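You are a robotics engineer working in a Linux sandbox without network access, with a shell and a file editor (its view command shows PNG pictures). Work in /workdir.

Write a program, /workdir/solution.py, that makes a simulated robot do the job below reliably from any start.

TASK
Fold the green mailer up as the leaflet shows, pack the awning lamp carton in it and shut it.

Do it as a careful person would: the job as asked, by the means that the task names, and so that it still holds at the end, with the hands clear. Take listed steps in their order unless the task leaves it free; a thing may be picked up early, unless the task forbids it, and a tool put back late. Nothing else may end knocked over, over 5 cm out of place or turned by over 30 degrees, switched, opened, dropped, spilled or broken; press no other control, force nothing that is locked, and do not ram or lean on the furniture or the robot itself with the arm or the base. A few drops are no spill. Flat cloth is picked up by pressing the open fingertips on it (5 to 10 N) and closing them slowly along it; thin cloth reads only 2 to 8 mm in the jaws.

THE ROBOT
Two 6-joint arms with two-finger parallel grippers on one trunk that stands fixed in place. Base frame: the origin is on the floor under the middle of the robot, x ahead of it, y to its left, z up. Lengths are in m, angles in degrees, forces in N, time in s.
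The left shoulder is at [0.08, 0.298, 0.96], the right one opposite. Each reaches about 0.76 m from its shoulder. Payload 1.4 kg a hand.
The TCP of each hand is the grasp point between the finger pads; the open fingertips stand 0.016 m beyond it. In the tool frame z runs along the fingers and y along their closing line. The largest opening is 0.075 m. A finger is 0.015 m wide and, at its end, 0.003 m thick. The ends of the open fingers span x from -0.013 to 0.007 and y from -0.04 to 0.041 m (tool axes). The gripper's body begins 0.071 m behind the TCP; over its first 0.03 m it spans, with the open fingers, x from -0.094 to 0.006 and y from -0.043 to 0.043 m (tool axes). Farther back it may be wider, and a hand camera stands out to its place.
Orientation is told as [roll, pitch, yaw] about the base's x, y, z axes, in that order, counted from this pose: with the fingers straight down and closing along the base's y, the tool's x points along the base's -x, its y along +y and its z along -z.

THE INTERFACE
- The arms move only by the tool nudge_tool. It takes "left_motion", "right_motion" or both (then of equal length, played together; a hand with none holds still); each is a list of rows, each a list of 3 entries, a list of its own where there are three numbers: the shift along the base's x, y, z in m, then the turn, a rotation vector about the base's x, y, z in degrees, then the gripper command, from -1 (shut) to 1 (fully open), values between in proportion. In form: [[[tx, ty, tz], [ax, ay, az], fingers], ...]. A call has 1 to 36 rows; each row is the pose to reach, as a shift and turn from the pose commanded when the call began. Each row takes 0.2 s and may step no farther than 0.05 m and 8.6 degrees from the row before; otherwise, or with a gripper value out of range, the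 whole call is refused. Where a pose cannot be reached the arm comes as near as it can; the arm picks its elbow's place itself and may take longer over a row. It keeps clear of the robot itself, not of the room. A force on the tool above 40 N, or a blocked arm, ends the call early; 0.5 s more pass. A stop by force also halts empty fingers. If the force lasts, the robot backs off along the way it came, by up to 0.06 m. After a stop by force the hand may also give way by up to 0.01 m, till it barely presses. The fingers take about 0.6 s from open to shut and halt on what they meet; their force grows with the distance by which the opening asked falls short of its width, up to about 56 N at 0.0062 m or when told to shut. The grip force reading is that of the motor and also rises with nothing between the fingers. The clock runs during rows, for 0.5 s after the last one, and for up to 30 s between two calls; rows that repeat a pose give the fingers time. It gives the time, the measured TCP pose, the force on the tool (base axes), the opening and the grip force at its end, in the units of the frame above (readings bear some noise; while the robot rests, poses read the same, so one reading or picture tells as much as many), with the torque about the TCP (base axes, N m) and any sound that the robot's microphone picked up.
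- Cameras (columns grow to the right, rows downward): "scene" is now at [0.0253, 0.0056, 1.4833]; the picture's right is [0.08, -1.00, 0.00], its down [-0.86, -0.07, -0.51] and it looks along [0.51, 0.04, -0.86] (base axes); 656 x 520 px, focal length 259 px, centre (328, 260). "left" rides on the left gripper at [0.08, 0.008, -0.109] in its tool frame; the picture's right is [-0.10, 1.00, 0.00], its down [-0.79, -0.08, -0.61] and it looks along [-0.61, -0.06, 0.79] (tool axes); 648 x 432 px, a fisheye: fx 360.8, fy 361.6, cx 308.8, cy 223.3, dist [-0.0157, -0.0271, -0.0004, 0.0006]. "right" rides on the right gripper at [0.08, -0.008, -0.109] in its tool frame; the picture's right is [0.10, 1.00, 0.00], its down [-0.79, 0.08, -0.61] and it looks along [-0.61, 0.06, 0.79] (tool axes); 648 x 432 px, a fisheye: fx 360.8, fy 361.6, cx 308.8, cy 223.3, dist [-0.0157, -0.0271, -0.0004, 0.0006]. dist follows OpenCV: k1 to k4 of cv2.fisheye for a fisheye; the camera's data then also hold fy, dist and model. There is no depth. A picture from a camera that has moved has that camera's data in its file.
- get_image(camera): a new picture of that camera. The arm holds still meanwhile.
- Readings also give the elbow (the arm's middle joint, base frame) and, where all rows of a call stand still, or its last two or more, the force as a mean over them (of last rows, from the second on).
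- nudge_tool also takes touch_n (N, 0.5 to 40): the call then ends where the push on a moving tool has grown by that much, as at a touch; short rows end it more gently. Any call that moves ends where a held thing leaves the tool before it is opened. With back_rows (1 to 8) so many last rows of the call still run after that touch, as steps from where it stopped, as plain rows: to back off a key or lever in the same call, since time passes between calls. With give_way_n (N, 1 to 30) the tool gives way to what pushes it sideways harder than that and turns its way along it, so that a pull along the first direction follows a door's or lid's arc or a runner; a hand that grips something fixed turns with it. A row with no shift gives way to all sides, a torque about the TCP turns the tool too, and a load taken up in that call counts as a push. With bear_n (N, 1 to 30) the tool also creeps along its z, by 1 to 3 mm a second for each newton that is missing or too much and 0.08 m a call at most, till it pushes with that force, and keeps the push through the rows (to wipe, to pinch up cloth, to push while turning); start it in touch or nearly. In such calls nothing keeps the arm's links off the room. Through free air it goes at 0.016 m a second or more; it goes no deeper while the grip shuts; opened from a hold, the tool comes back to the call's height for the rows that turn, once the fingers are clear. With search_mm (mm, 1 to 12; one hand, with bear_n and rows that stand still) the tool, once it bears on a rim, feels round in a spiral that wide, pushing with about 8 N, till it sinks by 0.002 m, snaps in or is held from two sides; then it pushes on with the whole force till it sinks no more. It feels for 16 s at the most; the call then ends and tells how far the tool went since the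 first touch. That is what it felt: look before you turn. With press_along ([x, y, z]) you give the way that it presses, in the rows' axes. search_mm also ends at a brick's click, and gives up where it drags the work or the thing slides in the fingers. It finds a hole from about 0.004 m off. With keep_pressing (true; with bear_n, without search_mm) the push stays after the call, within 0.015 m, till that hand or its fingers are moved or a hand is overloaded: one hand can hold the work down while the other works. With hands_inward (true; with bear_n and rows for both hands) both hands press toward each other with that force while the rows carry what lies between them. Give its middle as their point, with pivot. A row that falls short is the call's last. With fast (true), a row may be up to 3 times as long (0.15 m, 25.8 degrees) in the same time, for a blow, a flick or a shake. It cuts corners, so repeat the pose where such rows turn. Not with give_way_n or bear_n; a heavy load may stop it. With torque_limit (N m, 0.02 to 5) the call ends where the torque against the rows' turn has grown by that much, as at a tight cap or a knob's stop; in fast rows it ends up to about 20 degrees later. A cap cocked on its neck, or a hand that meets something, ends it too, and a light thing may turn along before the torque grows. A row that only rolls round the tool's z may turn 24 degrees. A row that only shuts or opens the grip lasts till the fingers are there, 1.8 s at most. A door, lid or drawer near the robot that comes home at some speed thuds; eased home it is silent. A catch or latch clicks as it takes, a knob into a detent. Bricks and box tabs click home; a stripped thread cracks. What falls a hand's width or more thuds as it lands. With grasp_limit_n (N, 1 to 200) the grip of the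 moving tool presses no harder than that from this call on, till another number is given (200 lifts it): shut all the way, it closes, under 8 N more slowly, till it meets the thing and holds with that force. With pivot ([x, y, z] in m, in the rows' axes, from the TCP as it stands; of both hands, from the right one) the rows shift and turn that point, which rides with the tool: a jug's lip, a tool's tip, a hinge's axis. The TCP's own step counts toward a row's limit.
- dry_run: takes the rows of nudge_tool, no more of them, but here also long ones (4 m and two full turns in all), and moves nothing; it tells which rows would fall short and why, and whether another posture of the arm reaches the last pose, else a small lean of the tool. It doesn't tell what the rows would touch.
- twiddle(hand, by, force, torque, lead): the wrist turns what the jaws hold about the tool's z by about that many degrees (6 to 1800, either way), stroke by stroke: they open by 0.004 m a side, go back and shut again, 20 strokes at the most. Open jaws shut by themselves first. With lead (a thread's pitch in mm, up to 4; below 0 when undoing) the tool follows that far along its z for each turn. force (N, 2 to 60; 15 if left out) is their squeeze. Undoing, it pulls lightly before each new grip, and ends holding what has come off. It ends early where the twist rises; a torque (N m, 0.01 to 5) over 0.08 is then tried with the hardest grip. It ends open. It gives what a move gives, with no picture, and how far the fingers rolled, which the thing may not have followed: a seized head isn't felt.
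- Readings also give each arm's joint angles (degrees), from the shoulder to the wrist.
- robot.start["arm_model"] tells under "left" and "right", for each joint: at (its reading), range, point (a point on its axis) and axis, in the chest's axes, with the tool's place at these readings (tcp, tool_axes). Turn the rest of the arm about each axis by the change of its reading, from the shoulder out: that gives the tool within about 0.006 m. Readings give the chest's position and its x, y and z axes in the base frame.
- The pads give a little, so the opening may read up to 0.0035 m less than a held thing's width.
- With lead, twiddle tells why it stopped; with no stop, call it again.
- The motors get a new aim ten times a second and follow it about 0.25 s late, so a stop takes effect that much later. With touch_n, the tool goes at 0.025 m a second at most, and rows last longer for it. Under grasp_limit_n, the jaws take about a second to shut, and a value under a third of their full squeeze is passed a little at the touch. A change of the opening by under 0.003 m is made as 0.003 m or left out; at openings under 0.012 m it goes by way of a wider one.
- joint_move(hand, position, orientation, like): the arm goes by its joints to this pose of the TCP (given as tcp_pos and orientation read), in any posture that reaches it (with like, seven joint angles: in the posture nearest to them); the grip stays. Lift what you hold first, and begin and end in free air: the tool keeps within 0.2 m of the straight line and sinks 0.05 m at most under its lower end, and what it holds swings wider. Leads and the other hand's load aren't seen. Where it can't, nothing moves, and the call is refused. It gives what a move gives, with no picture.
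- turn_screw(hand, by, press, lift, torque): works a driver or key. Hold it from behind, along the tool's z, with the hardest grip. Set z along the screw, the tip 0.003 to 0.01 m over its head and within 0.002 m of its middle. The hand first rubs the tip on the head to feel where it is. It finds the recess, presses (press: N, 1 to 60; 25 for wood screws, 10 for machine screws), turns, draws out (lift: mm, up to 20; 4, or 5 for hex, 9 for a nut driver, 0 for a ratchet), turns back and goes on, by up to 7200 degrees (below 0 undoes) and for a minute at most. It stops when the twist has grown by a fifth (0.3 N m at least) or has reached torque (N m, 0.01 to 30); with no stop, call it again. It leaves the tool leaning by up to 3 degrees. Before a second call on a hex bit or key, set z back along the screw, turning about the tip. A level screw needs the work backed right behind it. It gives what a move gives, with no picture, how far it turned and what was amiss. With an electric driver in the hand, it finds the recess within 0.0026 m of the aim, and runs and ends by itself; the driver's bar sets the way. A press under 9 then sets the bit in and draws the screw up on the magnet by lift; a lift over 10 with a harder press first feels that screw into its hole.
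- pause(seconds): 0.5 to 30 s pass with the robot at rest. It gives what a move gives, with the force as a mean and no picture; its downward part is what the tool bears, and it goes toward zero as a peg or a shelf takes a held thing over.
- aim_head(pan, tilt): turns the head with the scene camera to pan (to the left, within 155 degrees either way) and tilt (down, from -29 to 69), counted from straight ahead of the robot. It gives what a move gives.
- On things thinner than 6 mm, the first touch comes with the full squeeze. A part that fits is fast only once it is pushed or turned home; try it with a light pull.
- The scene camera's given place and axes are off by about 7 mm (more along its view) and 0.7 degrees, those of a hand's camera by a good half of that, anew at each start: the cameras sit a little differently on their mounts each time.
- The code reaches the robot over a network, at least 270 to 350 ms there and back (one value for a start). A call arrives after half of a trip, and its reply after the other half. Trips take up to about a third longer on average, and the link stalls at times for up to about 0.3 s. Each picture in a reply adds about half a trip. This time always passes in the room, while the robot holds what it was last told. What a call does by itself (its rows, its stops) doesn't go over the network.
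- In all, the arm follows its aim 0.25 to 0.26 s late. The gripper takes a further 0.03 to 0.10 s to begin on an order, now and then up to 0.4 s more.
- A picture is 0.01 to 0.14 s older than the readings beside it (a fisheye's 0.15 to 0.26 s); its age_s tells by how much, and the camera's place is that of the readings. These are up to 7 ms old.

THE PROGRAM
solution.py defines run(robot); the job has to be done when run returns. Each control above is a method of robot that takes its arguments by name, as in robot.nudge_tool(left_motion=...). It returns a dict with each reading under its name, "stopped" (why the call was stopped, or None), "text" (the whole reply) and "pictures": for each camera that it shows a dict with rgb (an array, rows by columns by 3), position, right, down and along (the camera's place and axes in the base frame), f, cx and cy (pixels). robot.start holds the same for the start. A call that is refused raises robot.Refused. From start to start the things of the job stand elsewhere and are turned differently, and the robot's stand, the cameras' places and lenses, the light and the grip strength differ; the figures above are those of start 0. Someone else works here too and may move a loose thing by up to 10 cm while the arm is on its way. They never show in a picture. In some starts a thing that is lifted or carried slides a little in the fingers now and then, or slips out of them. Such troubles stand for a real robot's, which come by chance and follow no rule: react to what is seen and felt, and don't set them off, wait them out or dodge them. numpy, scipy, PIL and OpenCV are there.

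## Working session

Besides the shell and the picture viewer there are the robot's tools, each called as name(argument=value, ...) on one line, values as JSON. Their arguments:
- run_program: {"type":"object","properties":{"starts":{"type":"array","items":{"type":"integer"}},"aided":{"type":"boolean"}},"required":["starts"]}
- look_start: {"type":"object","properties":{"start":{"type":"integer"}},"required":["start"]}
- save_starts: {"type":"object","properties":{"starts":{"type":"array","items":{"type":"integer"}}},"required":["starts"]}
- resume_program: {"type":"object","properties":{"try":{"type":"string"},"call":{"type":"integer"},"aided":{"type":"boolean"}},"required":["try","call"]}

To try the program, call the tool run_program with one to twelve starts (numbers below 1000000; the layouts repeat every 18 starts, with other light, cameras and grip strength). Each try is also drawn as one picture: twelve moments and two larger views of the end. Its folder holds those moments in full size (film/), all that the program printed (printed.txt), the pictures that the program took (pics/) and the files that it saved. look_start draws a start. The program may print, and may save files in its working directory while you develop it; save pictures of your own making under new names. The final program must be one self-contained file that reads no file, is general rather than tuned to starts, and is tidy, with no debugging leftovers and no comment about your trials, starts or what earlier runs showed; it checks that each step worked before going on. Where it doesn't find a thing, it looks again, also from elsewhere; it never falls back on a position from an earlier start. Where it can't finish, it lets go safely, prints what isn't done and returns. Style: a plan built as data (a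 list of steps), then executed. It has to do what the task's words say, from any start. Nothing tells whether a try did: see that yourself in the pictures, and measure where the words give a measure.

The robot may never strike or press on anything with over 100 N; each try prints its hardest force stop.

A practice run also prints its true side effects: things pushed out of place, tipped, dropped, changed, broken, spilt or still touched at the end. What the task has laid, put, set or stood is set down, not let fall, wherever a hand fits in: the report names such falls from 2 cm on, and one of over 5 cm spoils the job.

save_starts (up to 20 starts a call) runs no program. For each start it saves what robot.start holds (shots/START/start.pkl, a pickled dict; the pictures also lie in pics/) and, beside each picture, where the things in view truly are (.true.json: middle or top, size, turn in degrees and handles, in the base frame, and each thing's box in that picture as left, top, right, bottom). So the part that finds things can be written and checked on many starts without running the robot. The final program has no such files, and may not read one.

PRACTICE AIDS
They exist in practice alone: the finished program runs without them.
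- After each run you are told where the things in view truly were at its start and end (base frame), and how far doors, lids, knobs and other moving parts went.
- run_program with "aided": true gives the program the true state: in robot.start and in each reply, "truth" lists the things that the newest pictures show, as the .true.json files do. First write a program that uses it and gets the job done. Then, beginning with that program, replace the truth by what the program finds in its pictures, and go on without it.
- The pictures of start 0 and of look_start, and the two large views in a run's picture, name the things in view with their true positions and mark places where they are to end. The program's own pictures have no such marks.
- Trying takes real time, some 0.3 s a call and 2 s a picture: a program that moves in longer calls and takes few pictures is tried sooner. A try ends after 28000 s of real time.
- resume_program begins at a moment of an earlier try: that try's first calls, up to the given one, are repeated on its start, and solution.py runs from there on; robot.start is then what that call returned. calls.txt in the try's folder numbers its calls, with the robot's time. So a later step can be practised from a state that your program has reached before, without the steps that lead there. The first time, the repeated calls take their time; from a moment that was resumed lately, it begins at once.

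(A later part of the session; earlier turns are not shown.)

```bash
cd /workdir; ls; wc -l src/*.py exp/*.py sim/*.py
```

```text
exp
out
pics
runs
shots
sim
solution.py
src
start0
tools
    38 src/body.py
    35 src/cam.py
   128 src/fit.py
   133 src/kin.py
    67 src/model.py
   139 src/motion.py
    48 src/mount.py
    33 exp/basic.py
    34 exp/e1.py
    27 exp/e2.py
    31 exp/e3.py
    33 exp/e4.py
    48 exp/e5.py
    39 exp/e6.py
    61 exp/e7.py
    44 exp/e8.py
    31 exp/e9.py
     1 exp/fs.py
   113 exp/hands.py
    82 exp/job.py
    25 exp/m1.py
    21 exp/m1p.py
    25 exp/m2.py
    27 exp/m3.py
    27 exp/m4.py
    27 exp/m5.py
    25 exp/m6.py
     4 exp/r1.py
    22 exp/raise_side.py
     1 exp/state119.py
   603 exp/steps.py
   425 exp/steps_c10a.py
   509 exp/steps_c12.py
   482 exp/steps_c13.py
   421 exp/steps_c8.py
   482 exp/steps_old6.py
    21 exp/x1.py
    10 exp/x2.py
     7 exp/x3.py
    15 exp/x4.py
    14 exp/x5.py
    20 exp/x6.py
    10 exp/z1.py
    37 exp/z2.py
    15 sim/run.py
   204 sim/world.py
  4644 total
```

```bash
cd /workdir; cat exp/steps.py
```

```text
def crease(name, angles={}):
    """A panel's crease in the mailer's frame: a point on it, and its direction."""
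    parent, point, axis, _ = PANELS[name]
    M = fold(angles)[parent]
    return apply(M, vec(*point, CARD / 2)), M[:3, :3] @ vec(*axis, 0)


def steps(a, b, size):
    return np.linspace(a, b, int(np.ceil(abs(b - a) / size)) + 1)[1:]


def along(w, distance):
    return w.but(shift=distance * w.T[:3, 2])


def slack(w):
    return w.but(push=(0, 0, 0), twist=(0, 0, 0))


def place_at(x, y, yaw):
    return pose(rz(np.radians(yaw)), (x, y, 0.74))


def rim_planes(outline):
    corners = cv2.convexHull(np.float32(outline))[:, 0].astype(float)
    edges = np.roll(corners, -1, 0) - corners
    normals = edges[:, ::-1] * (1, -1) / np.linalg.norm(edges, axis=1, keepdims=True)
    return normals, np.sum(normals * corners, 1)


RIMS = {name: rim_planes(panel[3]) for name, panel in PANELS.items()}


def beside(name, points):
    """How far outside a panel's rim points of the flat blank lie; below 0 on the panel."""
    return (points[:, :2] @ RIMS[name][0].T - RIMS[name][1]).max(1)


def card_clearance(placed, points):
    """How far points lie from the nearest panel."""
    local = {name: apply(inverse(M), points) for name, M in placed.items()}
    return np.min([np.hypot(np.maximum(beside(name, p), 0), p[:, 2] - CARD / 2) for name, p in local.items()], 0) - CARD / 2


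def postures_of(job, arm, w):
    """The joint angles that an arm truly has at a way, and those that it is told."""
    q = solve(arm.side, job.box @ w.T)[0]
    return q, q - arm.offset + arm.strain(q, w.carried(job.box))


def room(job, arm, w, placed=None, whole=False, partner=None):
    """How much room an arm has at a way: to its joints' limits, the robot's body, the table, the other arm and the card."""
    other, turning = job.other(arm), solve(arm.side, job.box @ w.T)[1]
    q, told = postures_of(job, arm, w)
    centres, as_told = balls(arm.side, q, w.opening), balls(arm.side, told, w.opening)
    theirs = postures_of(job, other, partner) if partner else (other.joints + other.offset, other.aim)
    radius = BALL_RADIUS - (0 if whole else WORKING)
    found = [0.15 * min(turning, (told - JOINT_LOW).min(), (JOINT_HIGH - told).min(), 1.35 - abs(q[4])), body_clearance(arm.side, as_told),
             0.05 * (min(q[2], told[2]) + np.pi / 2 - FOREARM_BEND - 0.25),
             (centres[:, 2] - radius - job.box[2, 3]).min(),
             *[arm_clearance(a, balls(other.side, b, (partner or other).opening)) for a, b in zip((centres, as_told), theirs)]]
    if placed:
        found.append((card_clearance(placed, apply(inverse(job.box), centres)) - radius).min())
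    return min(found)


def best_of(options, rooms_of, need=0.012):
    """The first option that leaves room enough everywhere, else the one that leaves most."""
    best, most = None, -np.inf
    for k, option in enumerate(options):
        least = np.inf
        for free in rooms_of(option):
            least = min(least, free)
            if least <= most:
                break
        if least > most:
            best, most, index = option, least, k
        if most >= need:
            break
    if index or most < need: print('   option', index, 'of', len(options), round(most, 3))
    return best


def first_with_room(job, arm, options, make, need=0.012):
    """`make` gives an option's ways, each with the crease angles that have changed by then."""
    return best_of(options, lambda o: (room(job, arm, w, fold({**job.angle, **angles})) for w, angles in make(o)), need)


def by_joints(job, arm, a, b):
    """Ways from one way to another with the tool's place going straight and the wrist's joints turning evenly."""
    qa, qb = (solve(arm.side, job.box @ w.T)[0] for w in (a, b))
    count = int(max(gap(a.T, b.T)[0] / 0.045, np.abs(qb - qa).max() / 0.135)) + 1
    return [Way(pose(job.box[:3, :3].T @ forward(arm.side, qa + t * (qb - qa))[:3, :3], a.toward(b, t).T[:3, 3]),
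                a.toward(b, t).opening) for t in np.arange(1, count + 1) / count]


def travel(job, arm, goal):
    """Takes the hand through free air, by the shortest of some detours that keeps it clear of everything."""
    if goal.opening < arm.opening - 0.01:
        job.go(arm, slack(job.now(arm)).but(opening=goal.opening), grip=200)
    here, placed = slack(job.now(arm)), fold(job.angle)

    def lifted(w, height, shift):
        return w.but(shift=UP * max(0, height - w.T[2, 3]) + shift)

    shifts = [vec(0, 0, 0), -0.05 * AWAY, 0.07 * arm.out - 0.03 * AWAY, 0.04 * AWAY]
    routes = [[here, lifted(here, h, a), lifted(goal, h, b), goal] for h in (0.08, 0.12, 0.16, 0.2, 0.25) for a in shifts for b in shifts]
    routes.sort(key=lambda r: sum(gap(a.T, b.T)[0] for a, b in zip(r, r[1:])))
    ends = [(w.T[:3, 3], room(job, arm, w, placed, True)) for w in (here, goal)]
    best, most = None, -np.inf
    for route in routes:
        path, spare = [w for a, b in zip(route, route[1:]) for w in by_joints(job, arm, a, b)], 0.0
        for w in path:
            need = min([0.025] + [free - 0.002 + 0.15 * np.linalg.norm(w.T[:3, 3] - p) for p, free in ends])
            spare = min(spare, room(job, arm, w, placed, True) - need)
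            if spare <= most:
                break
        if spare > most:
            best, most = path, spare
        if most == 0:
            break
    if most < 0 or min(f for _, f in ends) < 0.005: print('   travel spare', round(most, 3), [round(f, 3) for _, f in ends])
    job.go(arm, *best, step=0.047, degrees=8.2)


def park(job, arm):
    job.refresh()
    travel(job, arm, way(vec(0.3, -0.46 * MIRROR[arm.side], 0.95), leaning(vec(-1, 0, 0), 0, vec(-1, 0, 0)), OPEN).carried(inverse(job.box)))


def pry_way(name, option, z, lean, push=(0, 0, 0), opening=OPEN, inward=0.0):
    """The open hand over a flat panel, one fingertip just short of its crease and the other just beyond its end."""
    root, out, length, camera = STARTS[name]
    a = np.radians(option[1])
    return way(root + (length + 0.006 - OPEN + inward) * out + (z + 0.006 * abs(np.sin(a))) * UP, leaning(out, lean, camera) @ ry(-a), opening, -out, push=push)


def pry_option(job, arm, name):
    return first_with_room(job, arm, [(tilt, slant) for tilt in (38, 33) for slant in range(0, 41, 4)], lambda o: [
        (pry_way(name, o, z, lean, -f * UP), {}) for z, lean, f in ((0.06, 3, 0), (0, 3, 0), (0, 3, 11), (0, -o[0], 11), (0.04, -o[0], 0))])


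def pry(job, arm, name, again=3):
    """Starts a flat panel: one finger holds its root down, the other lifts its end by friction."""
    job.refresh()
    _, out, length, _ = STARTS[name]
    stiff = name == "front"
    option, variant = pry_option(job, arm, name), 1 if stiff else job.memo.get('variant', 0)

    def at(*args, **more):
        return pry_way(name, option, *args, **more)

    def tilted(leans, push, inward):
        return [at(CARD + 0.0025 * np.sin(np.radians(max(0, -a))), a, push, length, inward).but(opening=0) for a in leans]

    level = 3.0
    travel(job, arm, at(0.05, level))
    job.look(arm)
    job.go(arm, at(0.022, level), step=0.02)
    job.look(arm)
    force = min(PP['press'] if stiff else 11, *(0.054 / give(job, arm, at(0, a), UP) for a in (level, -option[0])))
    press = -force * UP
    for _ in range(2):
        if job.go(arm, at(0.009, level), *[at(CARD, level, t * press) for t in (0, 0.2, 0.45, 0.7, 1, 1)], step=0.0035, must=False):
            break
    job.show('landed')
    if variant == 0:
        job.go(arm, *[at(CARD, a, press, length - 0.003, 0.003) for a in (1.2, 1.2, 0.6, 0.6)], grip=200)
        caught = job.go(arm, *tilted([0, -1.5, -4], press, 0.005), grip=round(0.42 * force, 1), must=False)
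    else:
        caught = job.go(arm, *tilted([*np.arange(level, -2, -0.4), -2.8, -4], press, 0.003), grip=round(0.42 * force, 1), must=False)
    job.show('caught')
    if caught and arm.opening > 0.6 * length:
        job.go(arm, *tilted(np.linspace(-4, -option[0], 11), press - stiff * PP['push'] * out, 0.004), grip=round(0.42 * force + stiff * PP['more'], 1), must=False)
    print('   press', round(force, 1), option, variant)
    job.show('tilted')
    here = job.now(arm).but(opening=OPEN)
    here = here.but(shift=(OPEN - arm.opening + 0.004) / 2 * np.sign(here.T[:3, 1] @ out) * here.T[:3, 1])
    job.go(arm, here.but(push=0.5 * here.push * UP), slack(here).but(shift=0.005 * UP), slack(here).but(shift=0.04 * UP), at(0.07, -10), grip=200)
    job.show('pried')
    job.refresh()
    if job.angle[name] < 8 and again:
        job.memo['variant'] = 1 - variant
        return pry(job, arm, name, again - 1)
    job.expect(job.angle[name] > 8, 'pry')


# Where a flat panel is started: a point on its crease, the way to its end, its length, and the camera's side.
STARTS = {"front": (vec(-0.035, -HALF_V, 0), -AWAY, 0.0629, -RIGHT),
          **{f"{side} inner": (s * INNER_U * RIGHT, s * RIGHT, 0.061, -AWAY) for side, s in MIRROR.items()},
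          **{f"{side} back ear": (vec(s * EAR_U, 0.093, 0), s * RIGHT, 0.0624, -AWAY) for side, s in MIRROR.items()},
          **{f"{side} wing": (vec(s * WING_U, 0.208, 0), s * RIGHT, 0.0542, -AWAY) for side, s in MIRROR.items()}}


def holding(job, arm, spot, posture, force, against=(0, 0, 0)):
    """Shut fingers that press on the floor, no harder than the joints bear.
    A posture is the wrist's bearing (from the robot's side outward), its lean, and the camera's bearing."""
    toward, camera = (np.sin(a) * arm.out - np.cos(a) * AWAY for a in np.radians((posture[0], posture[2])))
    w = way(spot + 0.004 * UP, leaning(toward, posture[1], camera), 0, push=vec(*against) - UP)
    return w.but(push=w.push * min(force, 0.15 / np.abs(arm.strain(solve(arm.side, job.box @ w.T)[0], w.carried(job.box))).max()))


def bear_down(job, arm, w, pace=0.025):
    """Lands and presses; the height at which the hand has come to rest tells how far to command it."""
    job.go(arm, slack(w).but(shift=0.016 * UP, pace=pace), slack(w).but(pace=GENTLE), *[w.but(push=f * w.push * UP) for f in (0.05, 0.15, 0.3, 0.45, 0.6)])
    for shares in ((0.7, 0.8, 0.9), (1,)):
        w = w.but(shift=(inverse(job.box) @ arm.measured() - w.T)[:3, 3] * UP)
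        job.go(arm, *[w.but(push=f * w.push) for f in shares])
    arm.holding = arm.wanted()
    job.show('holds')


def hold(job, arm, spot, postures, force=10):
    """Presses the floor down with the fingertips."""
    job.refresh()
    w = first_with_room(job, arm, [holding(job, arm, spot, p, force) for p in postures], lambda w: [(w, {}), (slack(w).but(shift=0.08 * UP), {})])
    travel(job, arm, slack(w).but(shift=0.07 * UP))
    job.look(arm)
    bear_down(job, arm, w)


def let_go(job, arm):
    arm.holding = None
    here = job.now(arm)
    free = slack(here)
    top = first_with_room(job, arm, [free.but(shift=h * UP + d * (arm.out - AWAY)) for h in (0.12, 0.09, 0.06) for d in (0, 0.02)], lambda w: [(w, {})])
    job.go(arm, here.but(push=0.5 * here.push), free, free.but(shift=0.03 * UP), top)


def spring(name, angle, start=0.0):
    """The moment with which a crease resists when it is folded on from where it rested."""
    length = {"front": 0.3, "back": 0.34, "lid": 0.28, "flap": 0.26, "ear": 0.058, "outer": 0.133, "top": 0.127, "wing": 0.12, "inner": 0.127}
    sense = np.sign(angle - start)
    bent = sense * angle - max(sense * start, 0.59 * (sense * angle - 15))
    return sense * STIFFNESS * length[name.split()[-1]] * np.radians(bent + min(5, bent))


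STIFFNESS = 1.0
FINGER_PROFILE = np.array([(-0.07, -0.094, 0.027), (-0.055, -0.075, 0.025), (-0.033, -0.045, 0.016), (-0.0111, -0.026, 0.0073), (0.016, -0.0076, 0.0025)])
SHUT_FINGERS = np.array([(x, side * np.interp(z, *FINGER_PROFILE[:, [0, 2]].T), z - TIP) for z in np.linspace(-0.07, 0.016, 44)
                         for x in np.linspace(np.interp(z, *FINGER_PROFILE[:, :2].T), 0.006, 9) for side in (-1, 1)]
                        + [(x, y, z - TIP) for x in np.linspace(-0.094, 0.006, 6) for y in (-0.043, 0.043) for z in (-0.071, -0.08, -0.09)])


def behind(names, angles, point, R, sense=1):
    """Where the tip of shut fingers is when they touch panels from outside, as near to a point of the first as can be."""
    placed = fold(angles)
    tip, normal = apply(placed[names[0]], point), sense * placed[names[0]][:3, 2]
    sunk = 0.0
    for name in names:
        points = apply(inverse(placed[name]), tip + SHUT_FINGERS @ R.T)
        sunk = max([sunk, *CARD / 2 + sense * (points[beside(name, points) < 0, 2] - CARD / 2)])
    return tip - sunk * normal, normal


def fold_along(job, arm, at, stages, fine, most=2.8, gain=1.0):
    """Follows a course in stages; `at` gives a loaded way and the direction in which it advances.
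    Where the hand trails, the card is stiffer than thought, and it pushes harder."""

    def scaled(x):
        w, onward = at(x)
        return w.but(push=w.push + (gain - 1) * (w.push @ onward) * onward)

    for a, b in zip(stages, stages[1:]):
        ways = list(map(scaled, steps(a, b, fine)))
        for _ in range(3):
            if not job.go(arm, *ways, step=0.015, must=False):
                job.show('cut short')
                return
            goal, onward = at(b)
            short, force = (goal.T - inverse(job.box) @ arm.measured())[:3, 3] @ onward, goal.push @ onward
            J = onward @ job.box[:3, :3].T @ jacobian(arm.side, arm.joints + arm.offset)[:3]
            missing = short / (J / JOINT_STIFFNESS @ J)
            job.show('stage'); print('      to', round(b), 'short', round(short * 1e3, 1), 'model', round(force, 1), 'gain', round(gain, 2), 'missing', round(missing, 1), 'dq', np.degrees(arm.aim - arm.joints).round(), job.reply[arm.side + '_wrist_force'])
            gain = np.clip(gain + np.clip(missing, -2, 2) * force / (force ** 2 + 6), 0.8, most)
            if short < 0.008 or gain >= most:
                break
            ways = [job.now(arm).toward(scaled(b), 0.5), scaled(b)]


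def rock(job, arm, degrees=14):
    """Presses the raised lid down a little, so that the blank rocks on its back crease and the front comes off the table."""

    def at(spot, R, sunk):
        angles = {**job.angle, "back": job.angle["back"] - sunk}
        return way(behind(["lid"], angles, vec(*spot, CARD), R, -1)[0], R, 0)

    options = [((u * MIRROR[arm.side], v), leaning(toward, lean, toward)) for v in (0.17, 0.15) for u in (0.05, 0.03) for lean in (25, 35, 45)
               for toward in (unit(arm.out - AWAY), unit(0.5 * arm.out - AWAY))]
    option = options[first_with_room(job, arm, range(len(options)), lambda k: [
        (at(*options[k], sunk), {"back": job.angle["back"] - max(0, sunk)}) for sunk in (-25, 0, degrees)])]
    travel(job, arm, at(*option, -25))
    job.look(arm)
    job.go(arm, *[at(*option, sunk) for sunk in steps(-25, degrees, 4)], step=0.008)
    job.show('rocked')
    return [at(*option, sunk) for sunk in steps(degrees, -20, 4)]


class Sweep:
    """The course of shut fingers that fold a panel from behind. They touch at `near`, or toward `far` while the table
< truncated lines 303-319 >
...def end(self, angle):
        return apply(self.placed(angle)[self.names[-1]], self.far)

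    def at(self, angle, loaded=True):
        R = blend(self.postures[0], self.postures[-1], max(0, angle - self.start) / (self.to - self.start))[:3, :3]
        lowest = 0.005 + self.flat * (angle < 90) * 0.85 * (self.end(min(angle, 60)) - self.end(self.start))[2]
        for t in np.linspace(0, 1, 25):
            tip, normal = behind(self.names, self.angles(angle), self.near + t * (self.far - self.near), R)
            if tip[2] >= lowest:
                break
        on_edge = np.clip(normal @ R[:, 2] / -0.3, 0, 1)
        toward = unit(normal - 0.65 * on_edge * (normal @ R[:, 2]) * R[:, 2])
        pivot, axis = crease(self.names[0], self.angle)
        lever = max(np.cross(tip + on_edge * (self.end(angle) - tip) - pivot, toward) @ axis, 0.03)
        moment = spring(self.names[0], angle, self.angle[self.names[0]])
        return way(np.maximum(tip, (-1, -1, 0.004)), R, 0, push=loaded * toward * moment / lever)

    def samples(self):
        return [(self.at(a), self.angles(a)) for a in np.linspace(self.to, self.start, 5)]

    def follow(self, job, arm, approach, wait=0):
        job.go(arm, *approach, *map(self.at, steps(self.start, self.start + 20, 7)), step=0.015)
        job.show('started')
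        fold_along(job, arm, lambda a: (self.at(a), unit(self.at(a).push)), [self.start + 20, *np.arange(self.to, self.start + 40, -35)[::-1]], 7)
        job.show('swept')
        if wait:
            job.note(job.robot.pause(seconds=wait))
        rest = rest_after(self.to) - 10
        free = self.at(rest, False)
        job.go(arm, *[self.at(a, False) for a in steps(self.to, rest, 25)], along(free, -0.03).but(shift=0.01 * UP), along(free, -0.04).but(shift=0.06 * UP), step=0.02)
        job.show('left')


def sweep(job, arm, name, near, far, postures, to, also=(), wait=0):
    """Shut fingers get behind a panel and fold it."""
    job.refresh()
    course = first_with_room(job, arm, [Sweep(job, (name, *also), near, far, job.angle[name], to, np.reshape(R, (-1, 3, 3))) for R in postures], lambda c: [
        *c.samples(), *[(c.at(c.start).but(shift=0.018 * c.aside + h * UP), {}) for h in (0, 0.05)]])
    under, aside = course.at(course.start, False), course.aside
    travel(job, arm, under.but(shift=0.018 * aside + 0.05 * UP))
    job.look(arm)
    approach = [under.but(shift=a * aside + b * UP, pace=c) for a, b, c in ((0.018, 0.015, STEADY), (0.013, 0.003, GENTLE), (0, 0, 0.006))]
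    course.follow(job, arm, slip_under(under, aside) if course.flat else approach, wait)


def raise_front(job, arm, to=136, start=33):
    """While the other hand rocks the blank backward, the fingers get under the front wall; then the other hand
    presses the floor down, and they fold the wall over."""
    job.refresh()
    helper, s = job.other(arm), MIRROR[arm.side]

    def course_of(u, lean, first, last):
        return Sweep(job, ["front"], (s * u, -0.119), (s * u, -0.1285), start, to,
                     [leaning(-AWAY, a, arm.out) @ ry(-np.radians(g)) for a, g in ((lean, first), (30, last))])

    def entry(c):
        R = c.postures[0][:3, :3]
        tips = [behind(c.names, c.angles(20), c.far + d * AWAY, R)[0] for d in np.arange(0, 0.06, 0.001)]
        return way(min(tips, key=lambda tip: abs((tip + SHUT_FINGERS @ R.T)[:, 2].min() - 0.001)) + 0.009 * AWAY, R, 0)

    def rooms_of(option):
        c, press = option
        yield from (room(job, helper, press, c.placed(a), partner=c.at(to)) for a in (to, 110, 90, 75, 60))
        yield from (room(job, arm, w, fold(angles), partner=press) for w, angles in c.samples())
        yield from (room(job, arm, entry(c).but(shift=-0.024 * AWAY + h * UP), partner=press) for h in (0.01, 0.05))

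    course, press = best_of([(course_of(u, lean, *slants), holding(job, helper, vec(s * (u - 0.008), 0.014, 0), posture, 21, -0.15 * AWAY))
                             for lean in (29, 22, 15) for u in (0.03, 0.0) for slants in ((20, 42), (28, 50), (15, 35))
                             for posture in ((80, 30, 60), (90, 35, 90), (70, 35, 70), (90, 44, 90), (80, 25, 40))], rooms_of, 0.015)
    under = entry(course)
    travel(job, arm, under.but(shift=-0.02 * AWAY + 0.07 * UP))
    job.look(arm)
    job.go(arm, under.but(shift=-0.027 * AWAY + 0.045 * UP))
    back_up = rock(job, helper)
    job.go(arm, under.but(shift=-0.024 * AWAY + 0.012 * UP), under.but(shift=0.006 * UP, pace=0.008), under.but(shift=-0.001 * UP, pace=GENTLE),
           *[under.but(shift=-0.001 * UP, push=t * (2.5 * AWAY - 4 * UP)) for t in (0.3, 0.7, 1)], step=0.015)
    job.show('under')
    job.go(helper, *back_up, step=0.008)
    job.box = job.box @ pose(p=((inverse(job.box) @ arm.measured() - under.T)[1, 3] + 0.009) * AWAY)
    travel(job, helper, slack(press).but(shift=0.07 * UP))
    bear_down(job, helper, press, 0.008)
    print('   box error', ((inverse(job.box) @ job.true_box)[:2, 3] * 1e3).round(1))
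    course.follow(job, arm, [job.now(arm).toward(course.at(start), t) for t in (0.3, 0.6, 1)], 30)
    job.go(helper, helper.holding.carried(inverse(job.box)).but(push=-14 * UP))
    helper.holding = helper.wanted()


def slanted(R, slants):
    return [R @ ry(-np.radians(a)) for a in slants]


# The course of a roll: all three creases together, the outer wall, the hand's lean, its push inward and down.
ROLL = np.array([(100, 30, 55, 0.3, 0), (140, 55, 55, 0.5, 0), (158, 72, 48, 1.2, 0.3), (178, 91, 30, 2.2, 0.8),
                 (205, 91, 18, 1, 1.8), (235, 91, 0, 0, 2), (270, 91, 0, 0, 2)])


def roll(job, arm, stay, v=-0.012):
    """One finger rolls the inner wall over the ears and down while the other raises the outer wall; then they squeeze it home."""
    job.refresh()
    names = outer, top, inner = [f"{arm.side} {n}" for n in ("outer", "top", "inner")]
    s, first = MIRROR[arm.side], vec(*(job.angle[n] for n in names))
    start = first.sum()

    def course(turned):
        return [np.interp(turned, ROLL[:, 0], column) for column in ROLL.T[1:]]

    def angles(turned):
        rise, done = course(turned)[0], min(1, (turned - start) / max(20, 150 - start))
        return dict(zip(names, (1 - done) * first * turned / start + done * vec(rise, (turned - rise) / 2, (turned - rise) / 2)))

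    def at(turned, slant, loaded=True):
        _, lean, inward, down = course(turned)
        R, placed = leaning(arm.out, lean, -AWAY) @ ry(-np.radians(slant)), fold(angles(turned))
        tip = behind([inner], angles(turned), vec(s * (INNER_U + 0.044), v, 0), R)[0]
        across = R[:, 1] * np.sign(R[:, 1] @ arm.out)
        to_wall = -apply(inverse(placed[outer]), tip)[2] / min(-1e-3, placed[outer][:3, 2] @ across)
        opening = np.interp(turned, (145, 165), (OPEN, min(OPEN, to_wall)))
        return way(tip, R, opening, -arm.out, push=-loaded * (inward * arm.out + down * UP))

    slant = first_with_room(job, arm, range(6, 35, 4), lambda g: [(at(start, g).but(shift=0.02 * arm.out), {})] + [
        (at(a, g), angles(a)) for a in (140, 160, 200, 235, 270)])
    beside_it = at(start, slant, False).but(shift=0.02 * arm.out)
    travel(job, arm, beside_it.but(shift=0.02 * arm.out + 0.03 * UP))
    job.look(arm)
    job.go(arm, beside_it, *[at(a, slant) for a in steps(start, 180, 7)], step=0.015, grip=20)
    job.show('over')
    job.go(arm, *[at(a, slant) for a in steps(180, 225, 6)], step=0.015)
    job.show('half')
    job.go(arm, *[at(a, slant) for a in steps(225, 270, 6)], *[at(270, slant).but(opening=0)] * 3, step=0.015)
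    job.show('squeezed')
    if arm.opening < 0.035:
        job.go(arm, *[at(270, slant, False).but(opening=0)] * 3, grip=200)
        job.show('hard')
    job.expect(0.004 < arm.opening < 0.015, 'roll')
    if not stay:
        unpinch(job, arm)


def slip_under(under, aside):
    """Ways by which shut fingers come down beside a raised edge and slide under it along the table."""
    low = under.but(shift=-0.002 * UP)
    return [under.but(shift=0.018 * aside + 0.015 * UP, pace=STEADY), low.but(shift=0.015 * aside, pace=GENTLE),
            low.but(shift=0.015 * aside, push=-1.5 * UP), low.but(push=-UP - aside, pace=0.005)]


def unpinch(job, arm):
    arm.holding = None
    held = job.now(arm)
    here = slack(held).but(T=inverse(job.box) @ arm.measured())
    job.go(arm, held.toward(here, 0.5), here.but(push=-UP), here.but(opening=0.03), here.but(opening=0.03), along(here, -0.06).but(opening=0.03, shift=0.02 * UP), grip=200)
    job.show('let go')


def give(job, arm, w, direction):
    """How far the soft joints let the tool yield for each newton from a direction."""
    J = jacobian(arm.side, solve(arm.side, job.box @ w.T)[0])[:3]
    return np.linalg.norm((J / JOINT_STIFFNESS) @ J.T @ job.box[:3, :3] @ direction)


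def relax(job, arm):
    """Takes the sideways strain out of an arm."""
    here = job.now(arm)
    job.go(arm, here.but(shift=(inverse(job.box) @ arm.measured() - here.T)[:3, 3] * (0.8, 0.8, 0)), step=0.01)


def rest_after(angle):
    return 0.59 * max(0, angle - 15)


def stand_by(job, arm):
    """Lifts a hand and takes it aside, out of the other's way."""
    job.refresh()
    if arm.holding:
        let_go(job, arm)
    travel(job, arm, way(0.24 * arm.out - 0.04 * AWAY + 0.15 * UP, leaning(arm.out - AWAY, 25, 0.3 * arm.out - AWAY), OPEN))


def pinching(name, angles, slant, opening=0.0, deep=0.024, aside=0.0):
    """A hand whose jaws have a side panel's end between them; with slant the wrist lies toward the robot."""
    root, out, length, camera = STARTS[name]
    M = fold(angles)[name]
    return way(apply(M, root + (length - deep) * out + aside * AWAY + CARD / 2 * UP), M[:3, :3] @ aim(-out, camera) @ ry(-np.radians(slant)), opening)


def pinch(job, arm, around, low=False):
    """Takes a panel between the jaws; one that lies low is scooped up."""
    around = around.but(opening=0.056 if low else 0.036)
    aside = unit(-around.T[:3, 2] * (1, 1, 0)) if low else -around.T[:3, 2]
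    travel(job, arm, around.but(shift=0.03 * aside + 0.04 * UP if low else 0.07 * aside))
    job.look(arm)
    if low:
        lowest = around.T[2, 3] + TIP * around.T[2, 2] - 0.03 * abs(around.T[2, 1]) - 0.007 * abs(around.T[2, 0])
        around = around.but(shift=(0.002 - lowest) * UP)
        job.go(arm, *slip_under(around, aside))
    else:
        job.go(arm, along(around, -0.04), around, step=0.02)
    job.go(arm, *[around.but(opening=0)] * 3, grip=200)
    job.show('pinched')
    job.expect(0.0005 < arm.opening < 0.006, 'pinch')
    job.refresh()


def drag(job, arm, name, goal):
    """Takes a started panel and draws the flat blank to a place by it."""
    job.refresh()
    moved = inverse(job.box) @ goal
    angle, slant = first_with_room(job, arm, [(a, g) for g in range(0, 41, 5) for a in (45, 52, 60)], lambda o: [
        (pinching(name, {**job.angle, name: o[0]}, o[1], 0.056).but(shift=h * UP).carried(M), {}) for h in (0, 0.04) for M in (np.eye(4), moved)])
    pinch(job, arm, pinching(name, {**job.angle, name: angle}, slant), True)
    shift_to(job, arm, goal)
    here, out = slack(job.now(arm)).but(opening=0.05), STARTS[name][1]
    job.go(arm, here, here.but(shift=0.025 * out + 0.015 * UP), here.but(shift=0.03 * out + 0.04 * UP))
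    job.show('let go')


def shift_to(job, arm, goal):
    for _ in range(3):
        job.refresh()
        if gap(job.box, goal)[0] < 0.008 and gap(job.box, goal)[1] < 0.035:
            break
        job.go(arm, job.now(arm).carried(inverse(job.box) @ goal), step=0.02)
        job.show('dragged')
    job.refresh()


def hold_front(job, arm, angle=78):
    """Pinches the front wall, which would give way when its ears are pushed, and presses it on the table."""
    job.refresh()

    def at(option, angle, opening=0):
        u, a, camera = option[0], np.radians(option[1]), option[2] * arm.out
        M = fold({"front": angle})["front"]
        return way(apply(M, u * arm.out + vec(0, 0.023 - LID_V, CARD / 2)), M[:3, :3] @ aim(np.cos(a) * AWAY - np.sin(a) * arm.out, camera), opening)

    option = first_with_room(job, arm, [(u, a, c) for a in (32, 24, 40, 16) for u in (0.05, 0.035) for c in (-1, 1)], lambda o: [
        (along(at(o, job.angle["front"], 0.036), d), {}) for d in (0, -0.07)] + [(at(o, angle).but(push=-5 * UP), {})])
    print('   front hold', option)
    pinch(job, arm, at(option, job.angle["front"]))
    job.go(arm, *[at(option, angle).but(push=-f * UP) for f in (0, 2, 4, 5)])
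    arm.holding = arm.wanted()
    job.show('holds')


def ear_hold(name, angles, slant, opening, deep=0.0):
    """A hand about a back ear, its fingers slanting from the ear's length toward the wall's top."""
    M, s = fold(angles)[name], MIRROR[name.split()[0]]
    a = np.radians(slant)
    R = M[:3, :3] @ aim(vec(-s * np.cos(a), -np.sin(a), 0), vec(s * np.sin(a), -np.cos(a), 0))
    return way(apply(M, vec(s * (EAR_U + 0.04), HALF_V + 0.03, CARD / 2)) + (0.008 + deep) * R[:, 2], R, opening)


def raise_back(job, arm, stay, wait=0, goal=None):
    """Pinches a back ear and turns the back wall up by it; to stay, presses the ear down on the floor."""
    job.refresh()
    name, start = arm.side + " back ear", dict(job.angle)

    def angles(t, option):
        return {**start, "back": (1 - t) * start["back"] + t * option[0], name: start[name] + min(1, 2 * t) * (option[1] - start[name])}

    def at(t, option, loaded=True):
        moment = spring("back", angles(t, option)["back"], start["back"])
        w = ear_hold(name, angles(t, option), option[2], 0)
        press = -loaded * stay * min(1, 4 * t) * (0.25 + 0.75 * t ** 6) * min(STAND, 0.055 / give(job, arm, w, UP)) * UP
        return w.but(push=press, twist=loaded * RIGHT * moment * (1 - stay * t ** 6) + np.cross(-0.05 * arm.out, press))

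    options = [(wall, ear, slant) for wall in ((90,) if stay else (91, 84, 77, 70, 60, 50)) for ear in ((min(start[name], 88), 80, 72) if stay else (90, 60, 35)) for slant in (range(48, 23, -4) if stay else range(56, -9, -8))]
    option = first_with_room(job, arm, options, lambda o: [
        (along(at(0, o), -0.06).but(opening=0.04), {}), (at(0, o).but(opening=0.04), {}), (at(1, o), angles(1, o))], need=0.008 if stay else 0.012)
    print('   stroke', option)
    pinch(job, arm, at(0, option, False))
    path = [at(t, option) for t in steps(0, 1, 0.05)]
    job.go(arm, *path, path[-1], step=0.015)
    job.show('stands')
    arm.holding = arm.wanted() if stay else None
    if not stay:
        if wait:
            job.note(job.robot.pause(seconds=wait))
        rest = max(0, (rest_after(option[0]) * (1 + wait / 240) - start["back"]) / (option[0] - start["back"]))
        job.go(arm, *[at(t, option, False) for t in steps(1, rest, 0.15)], step=0.015)
        unpinch(job, arm)


STAND = 16
PP = dict(press=14, push=3.5, more=2.6)
PP.update({k[1:]: v for k, v in SIM.P.items() if k[0] == '_'} if SIM else {})
```

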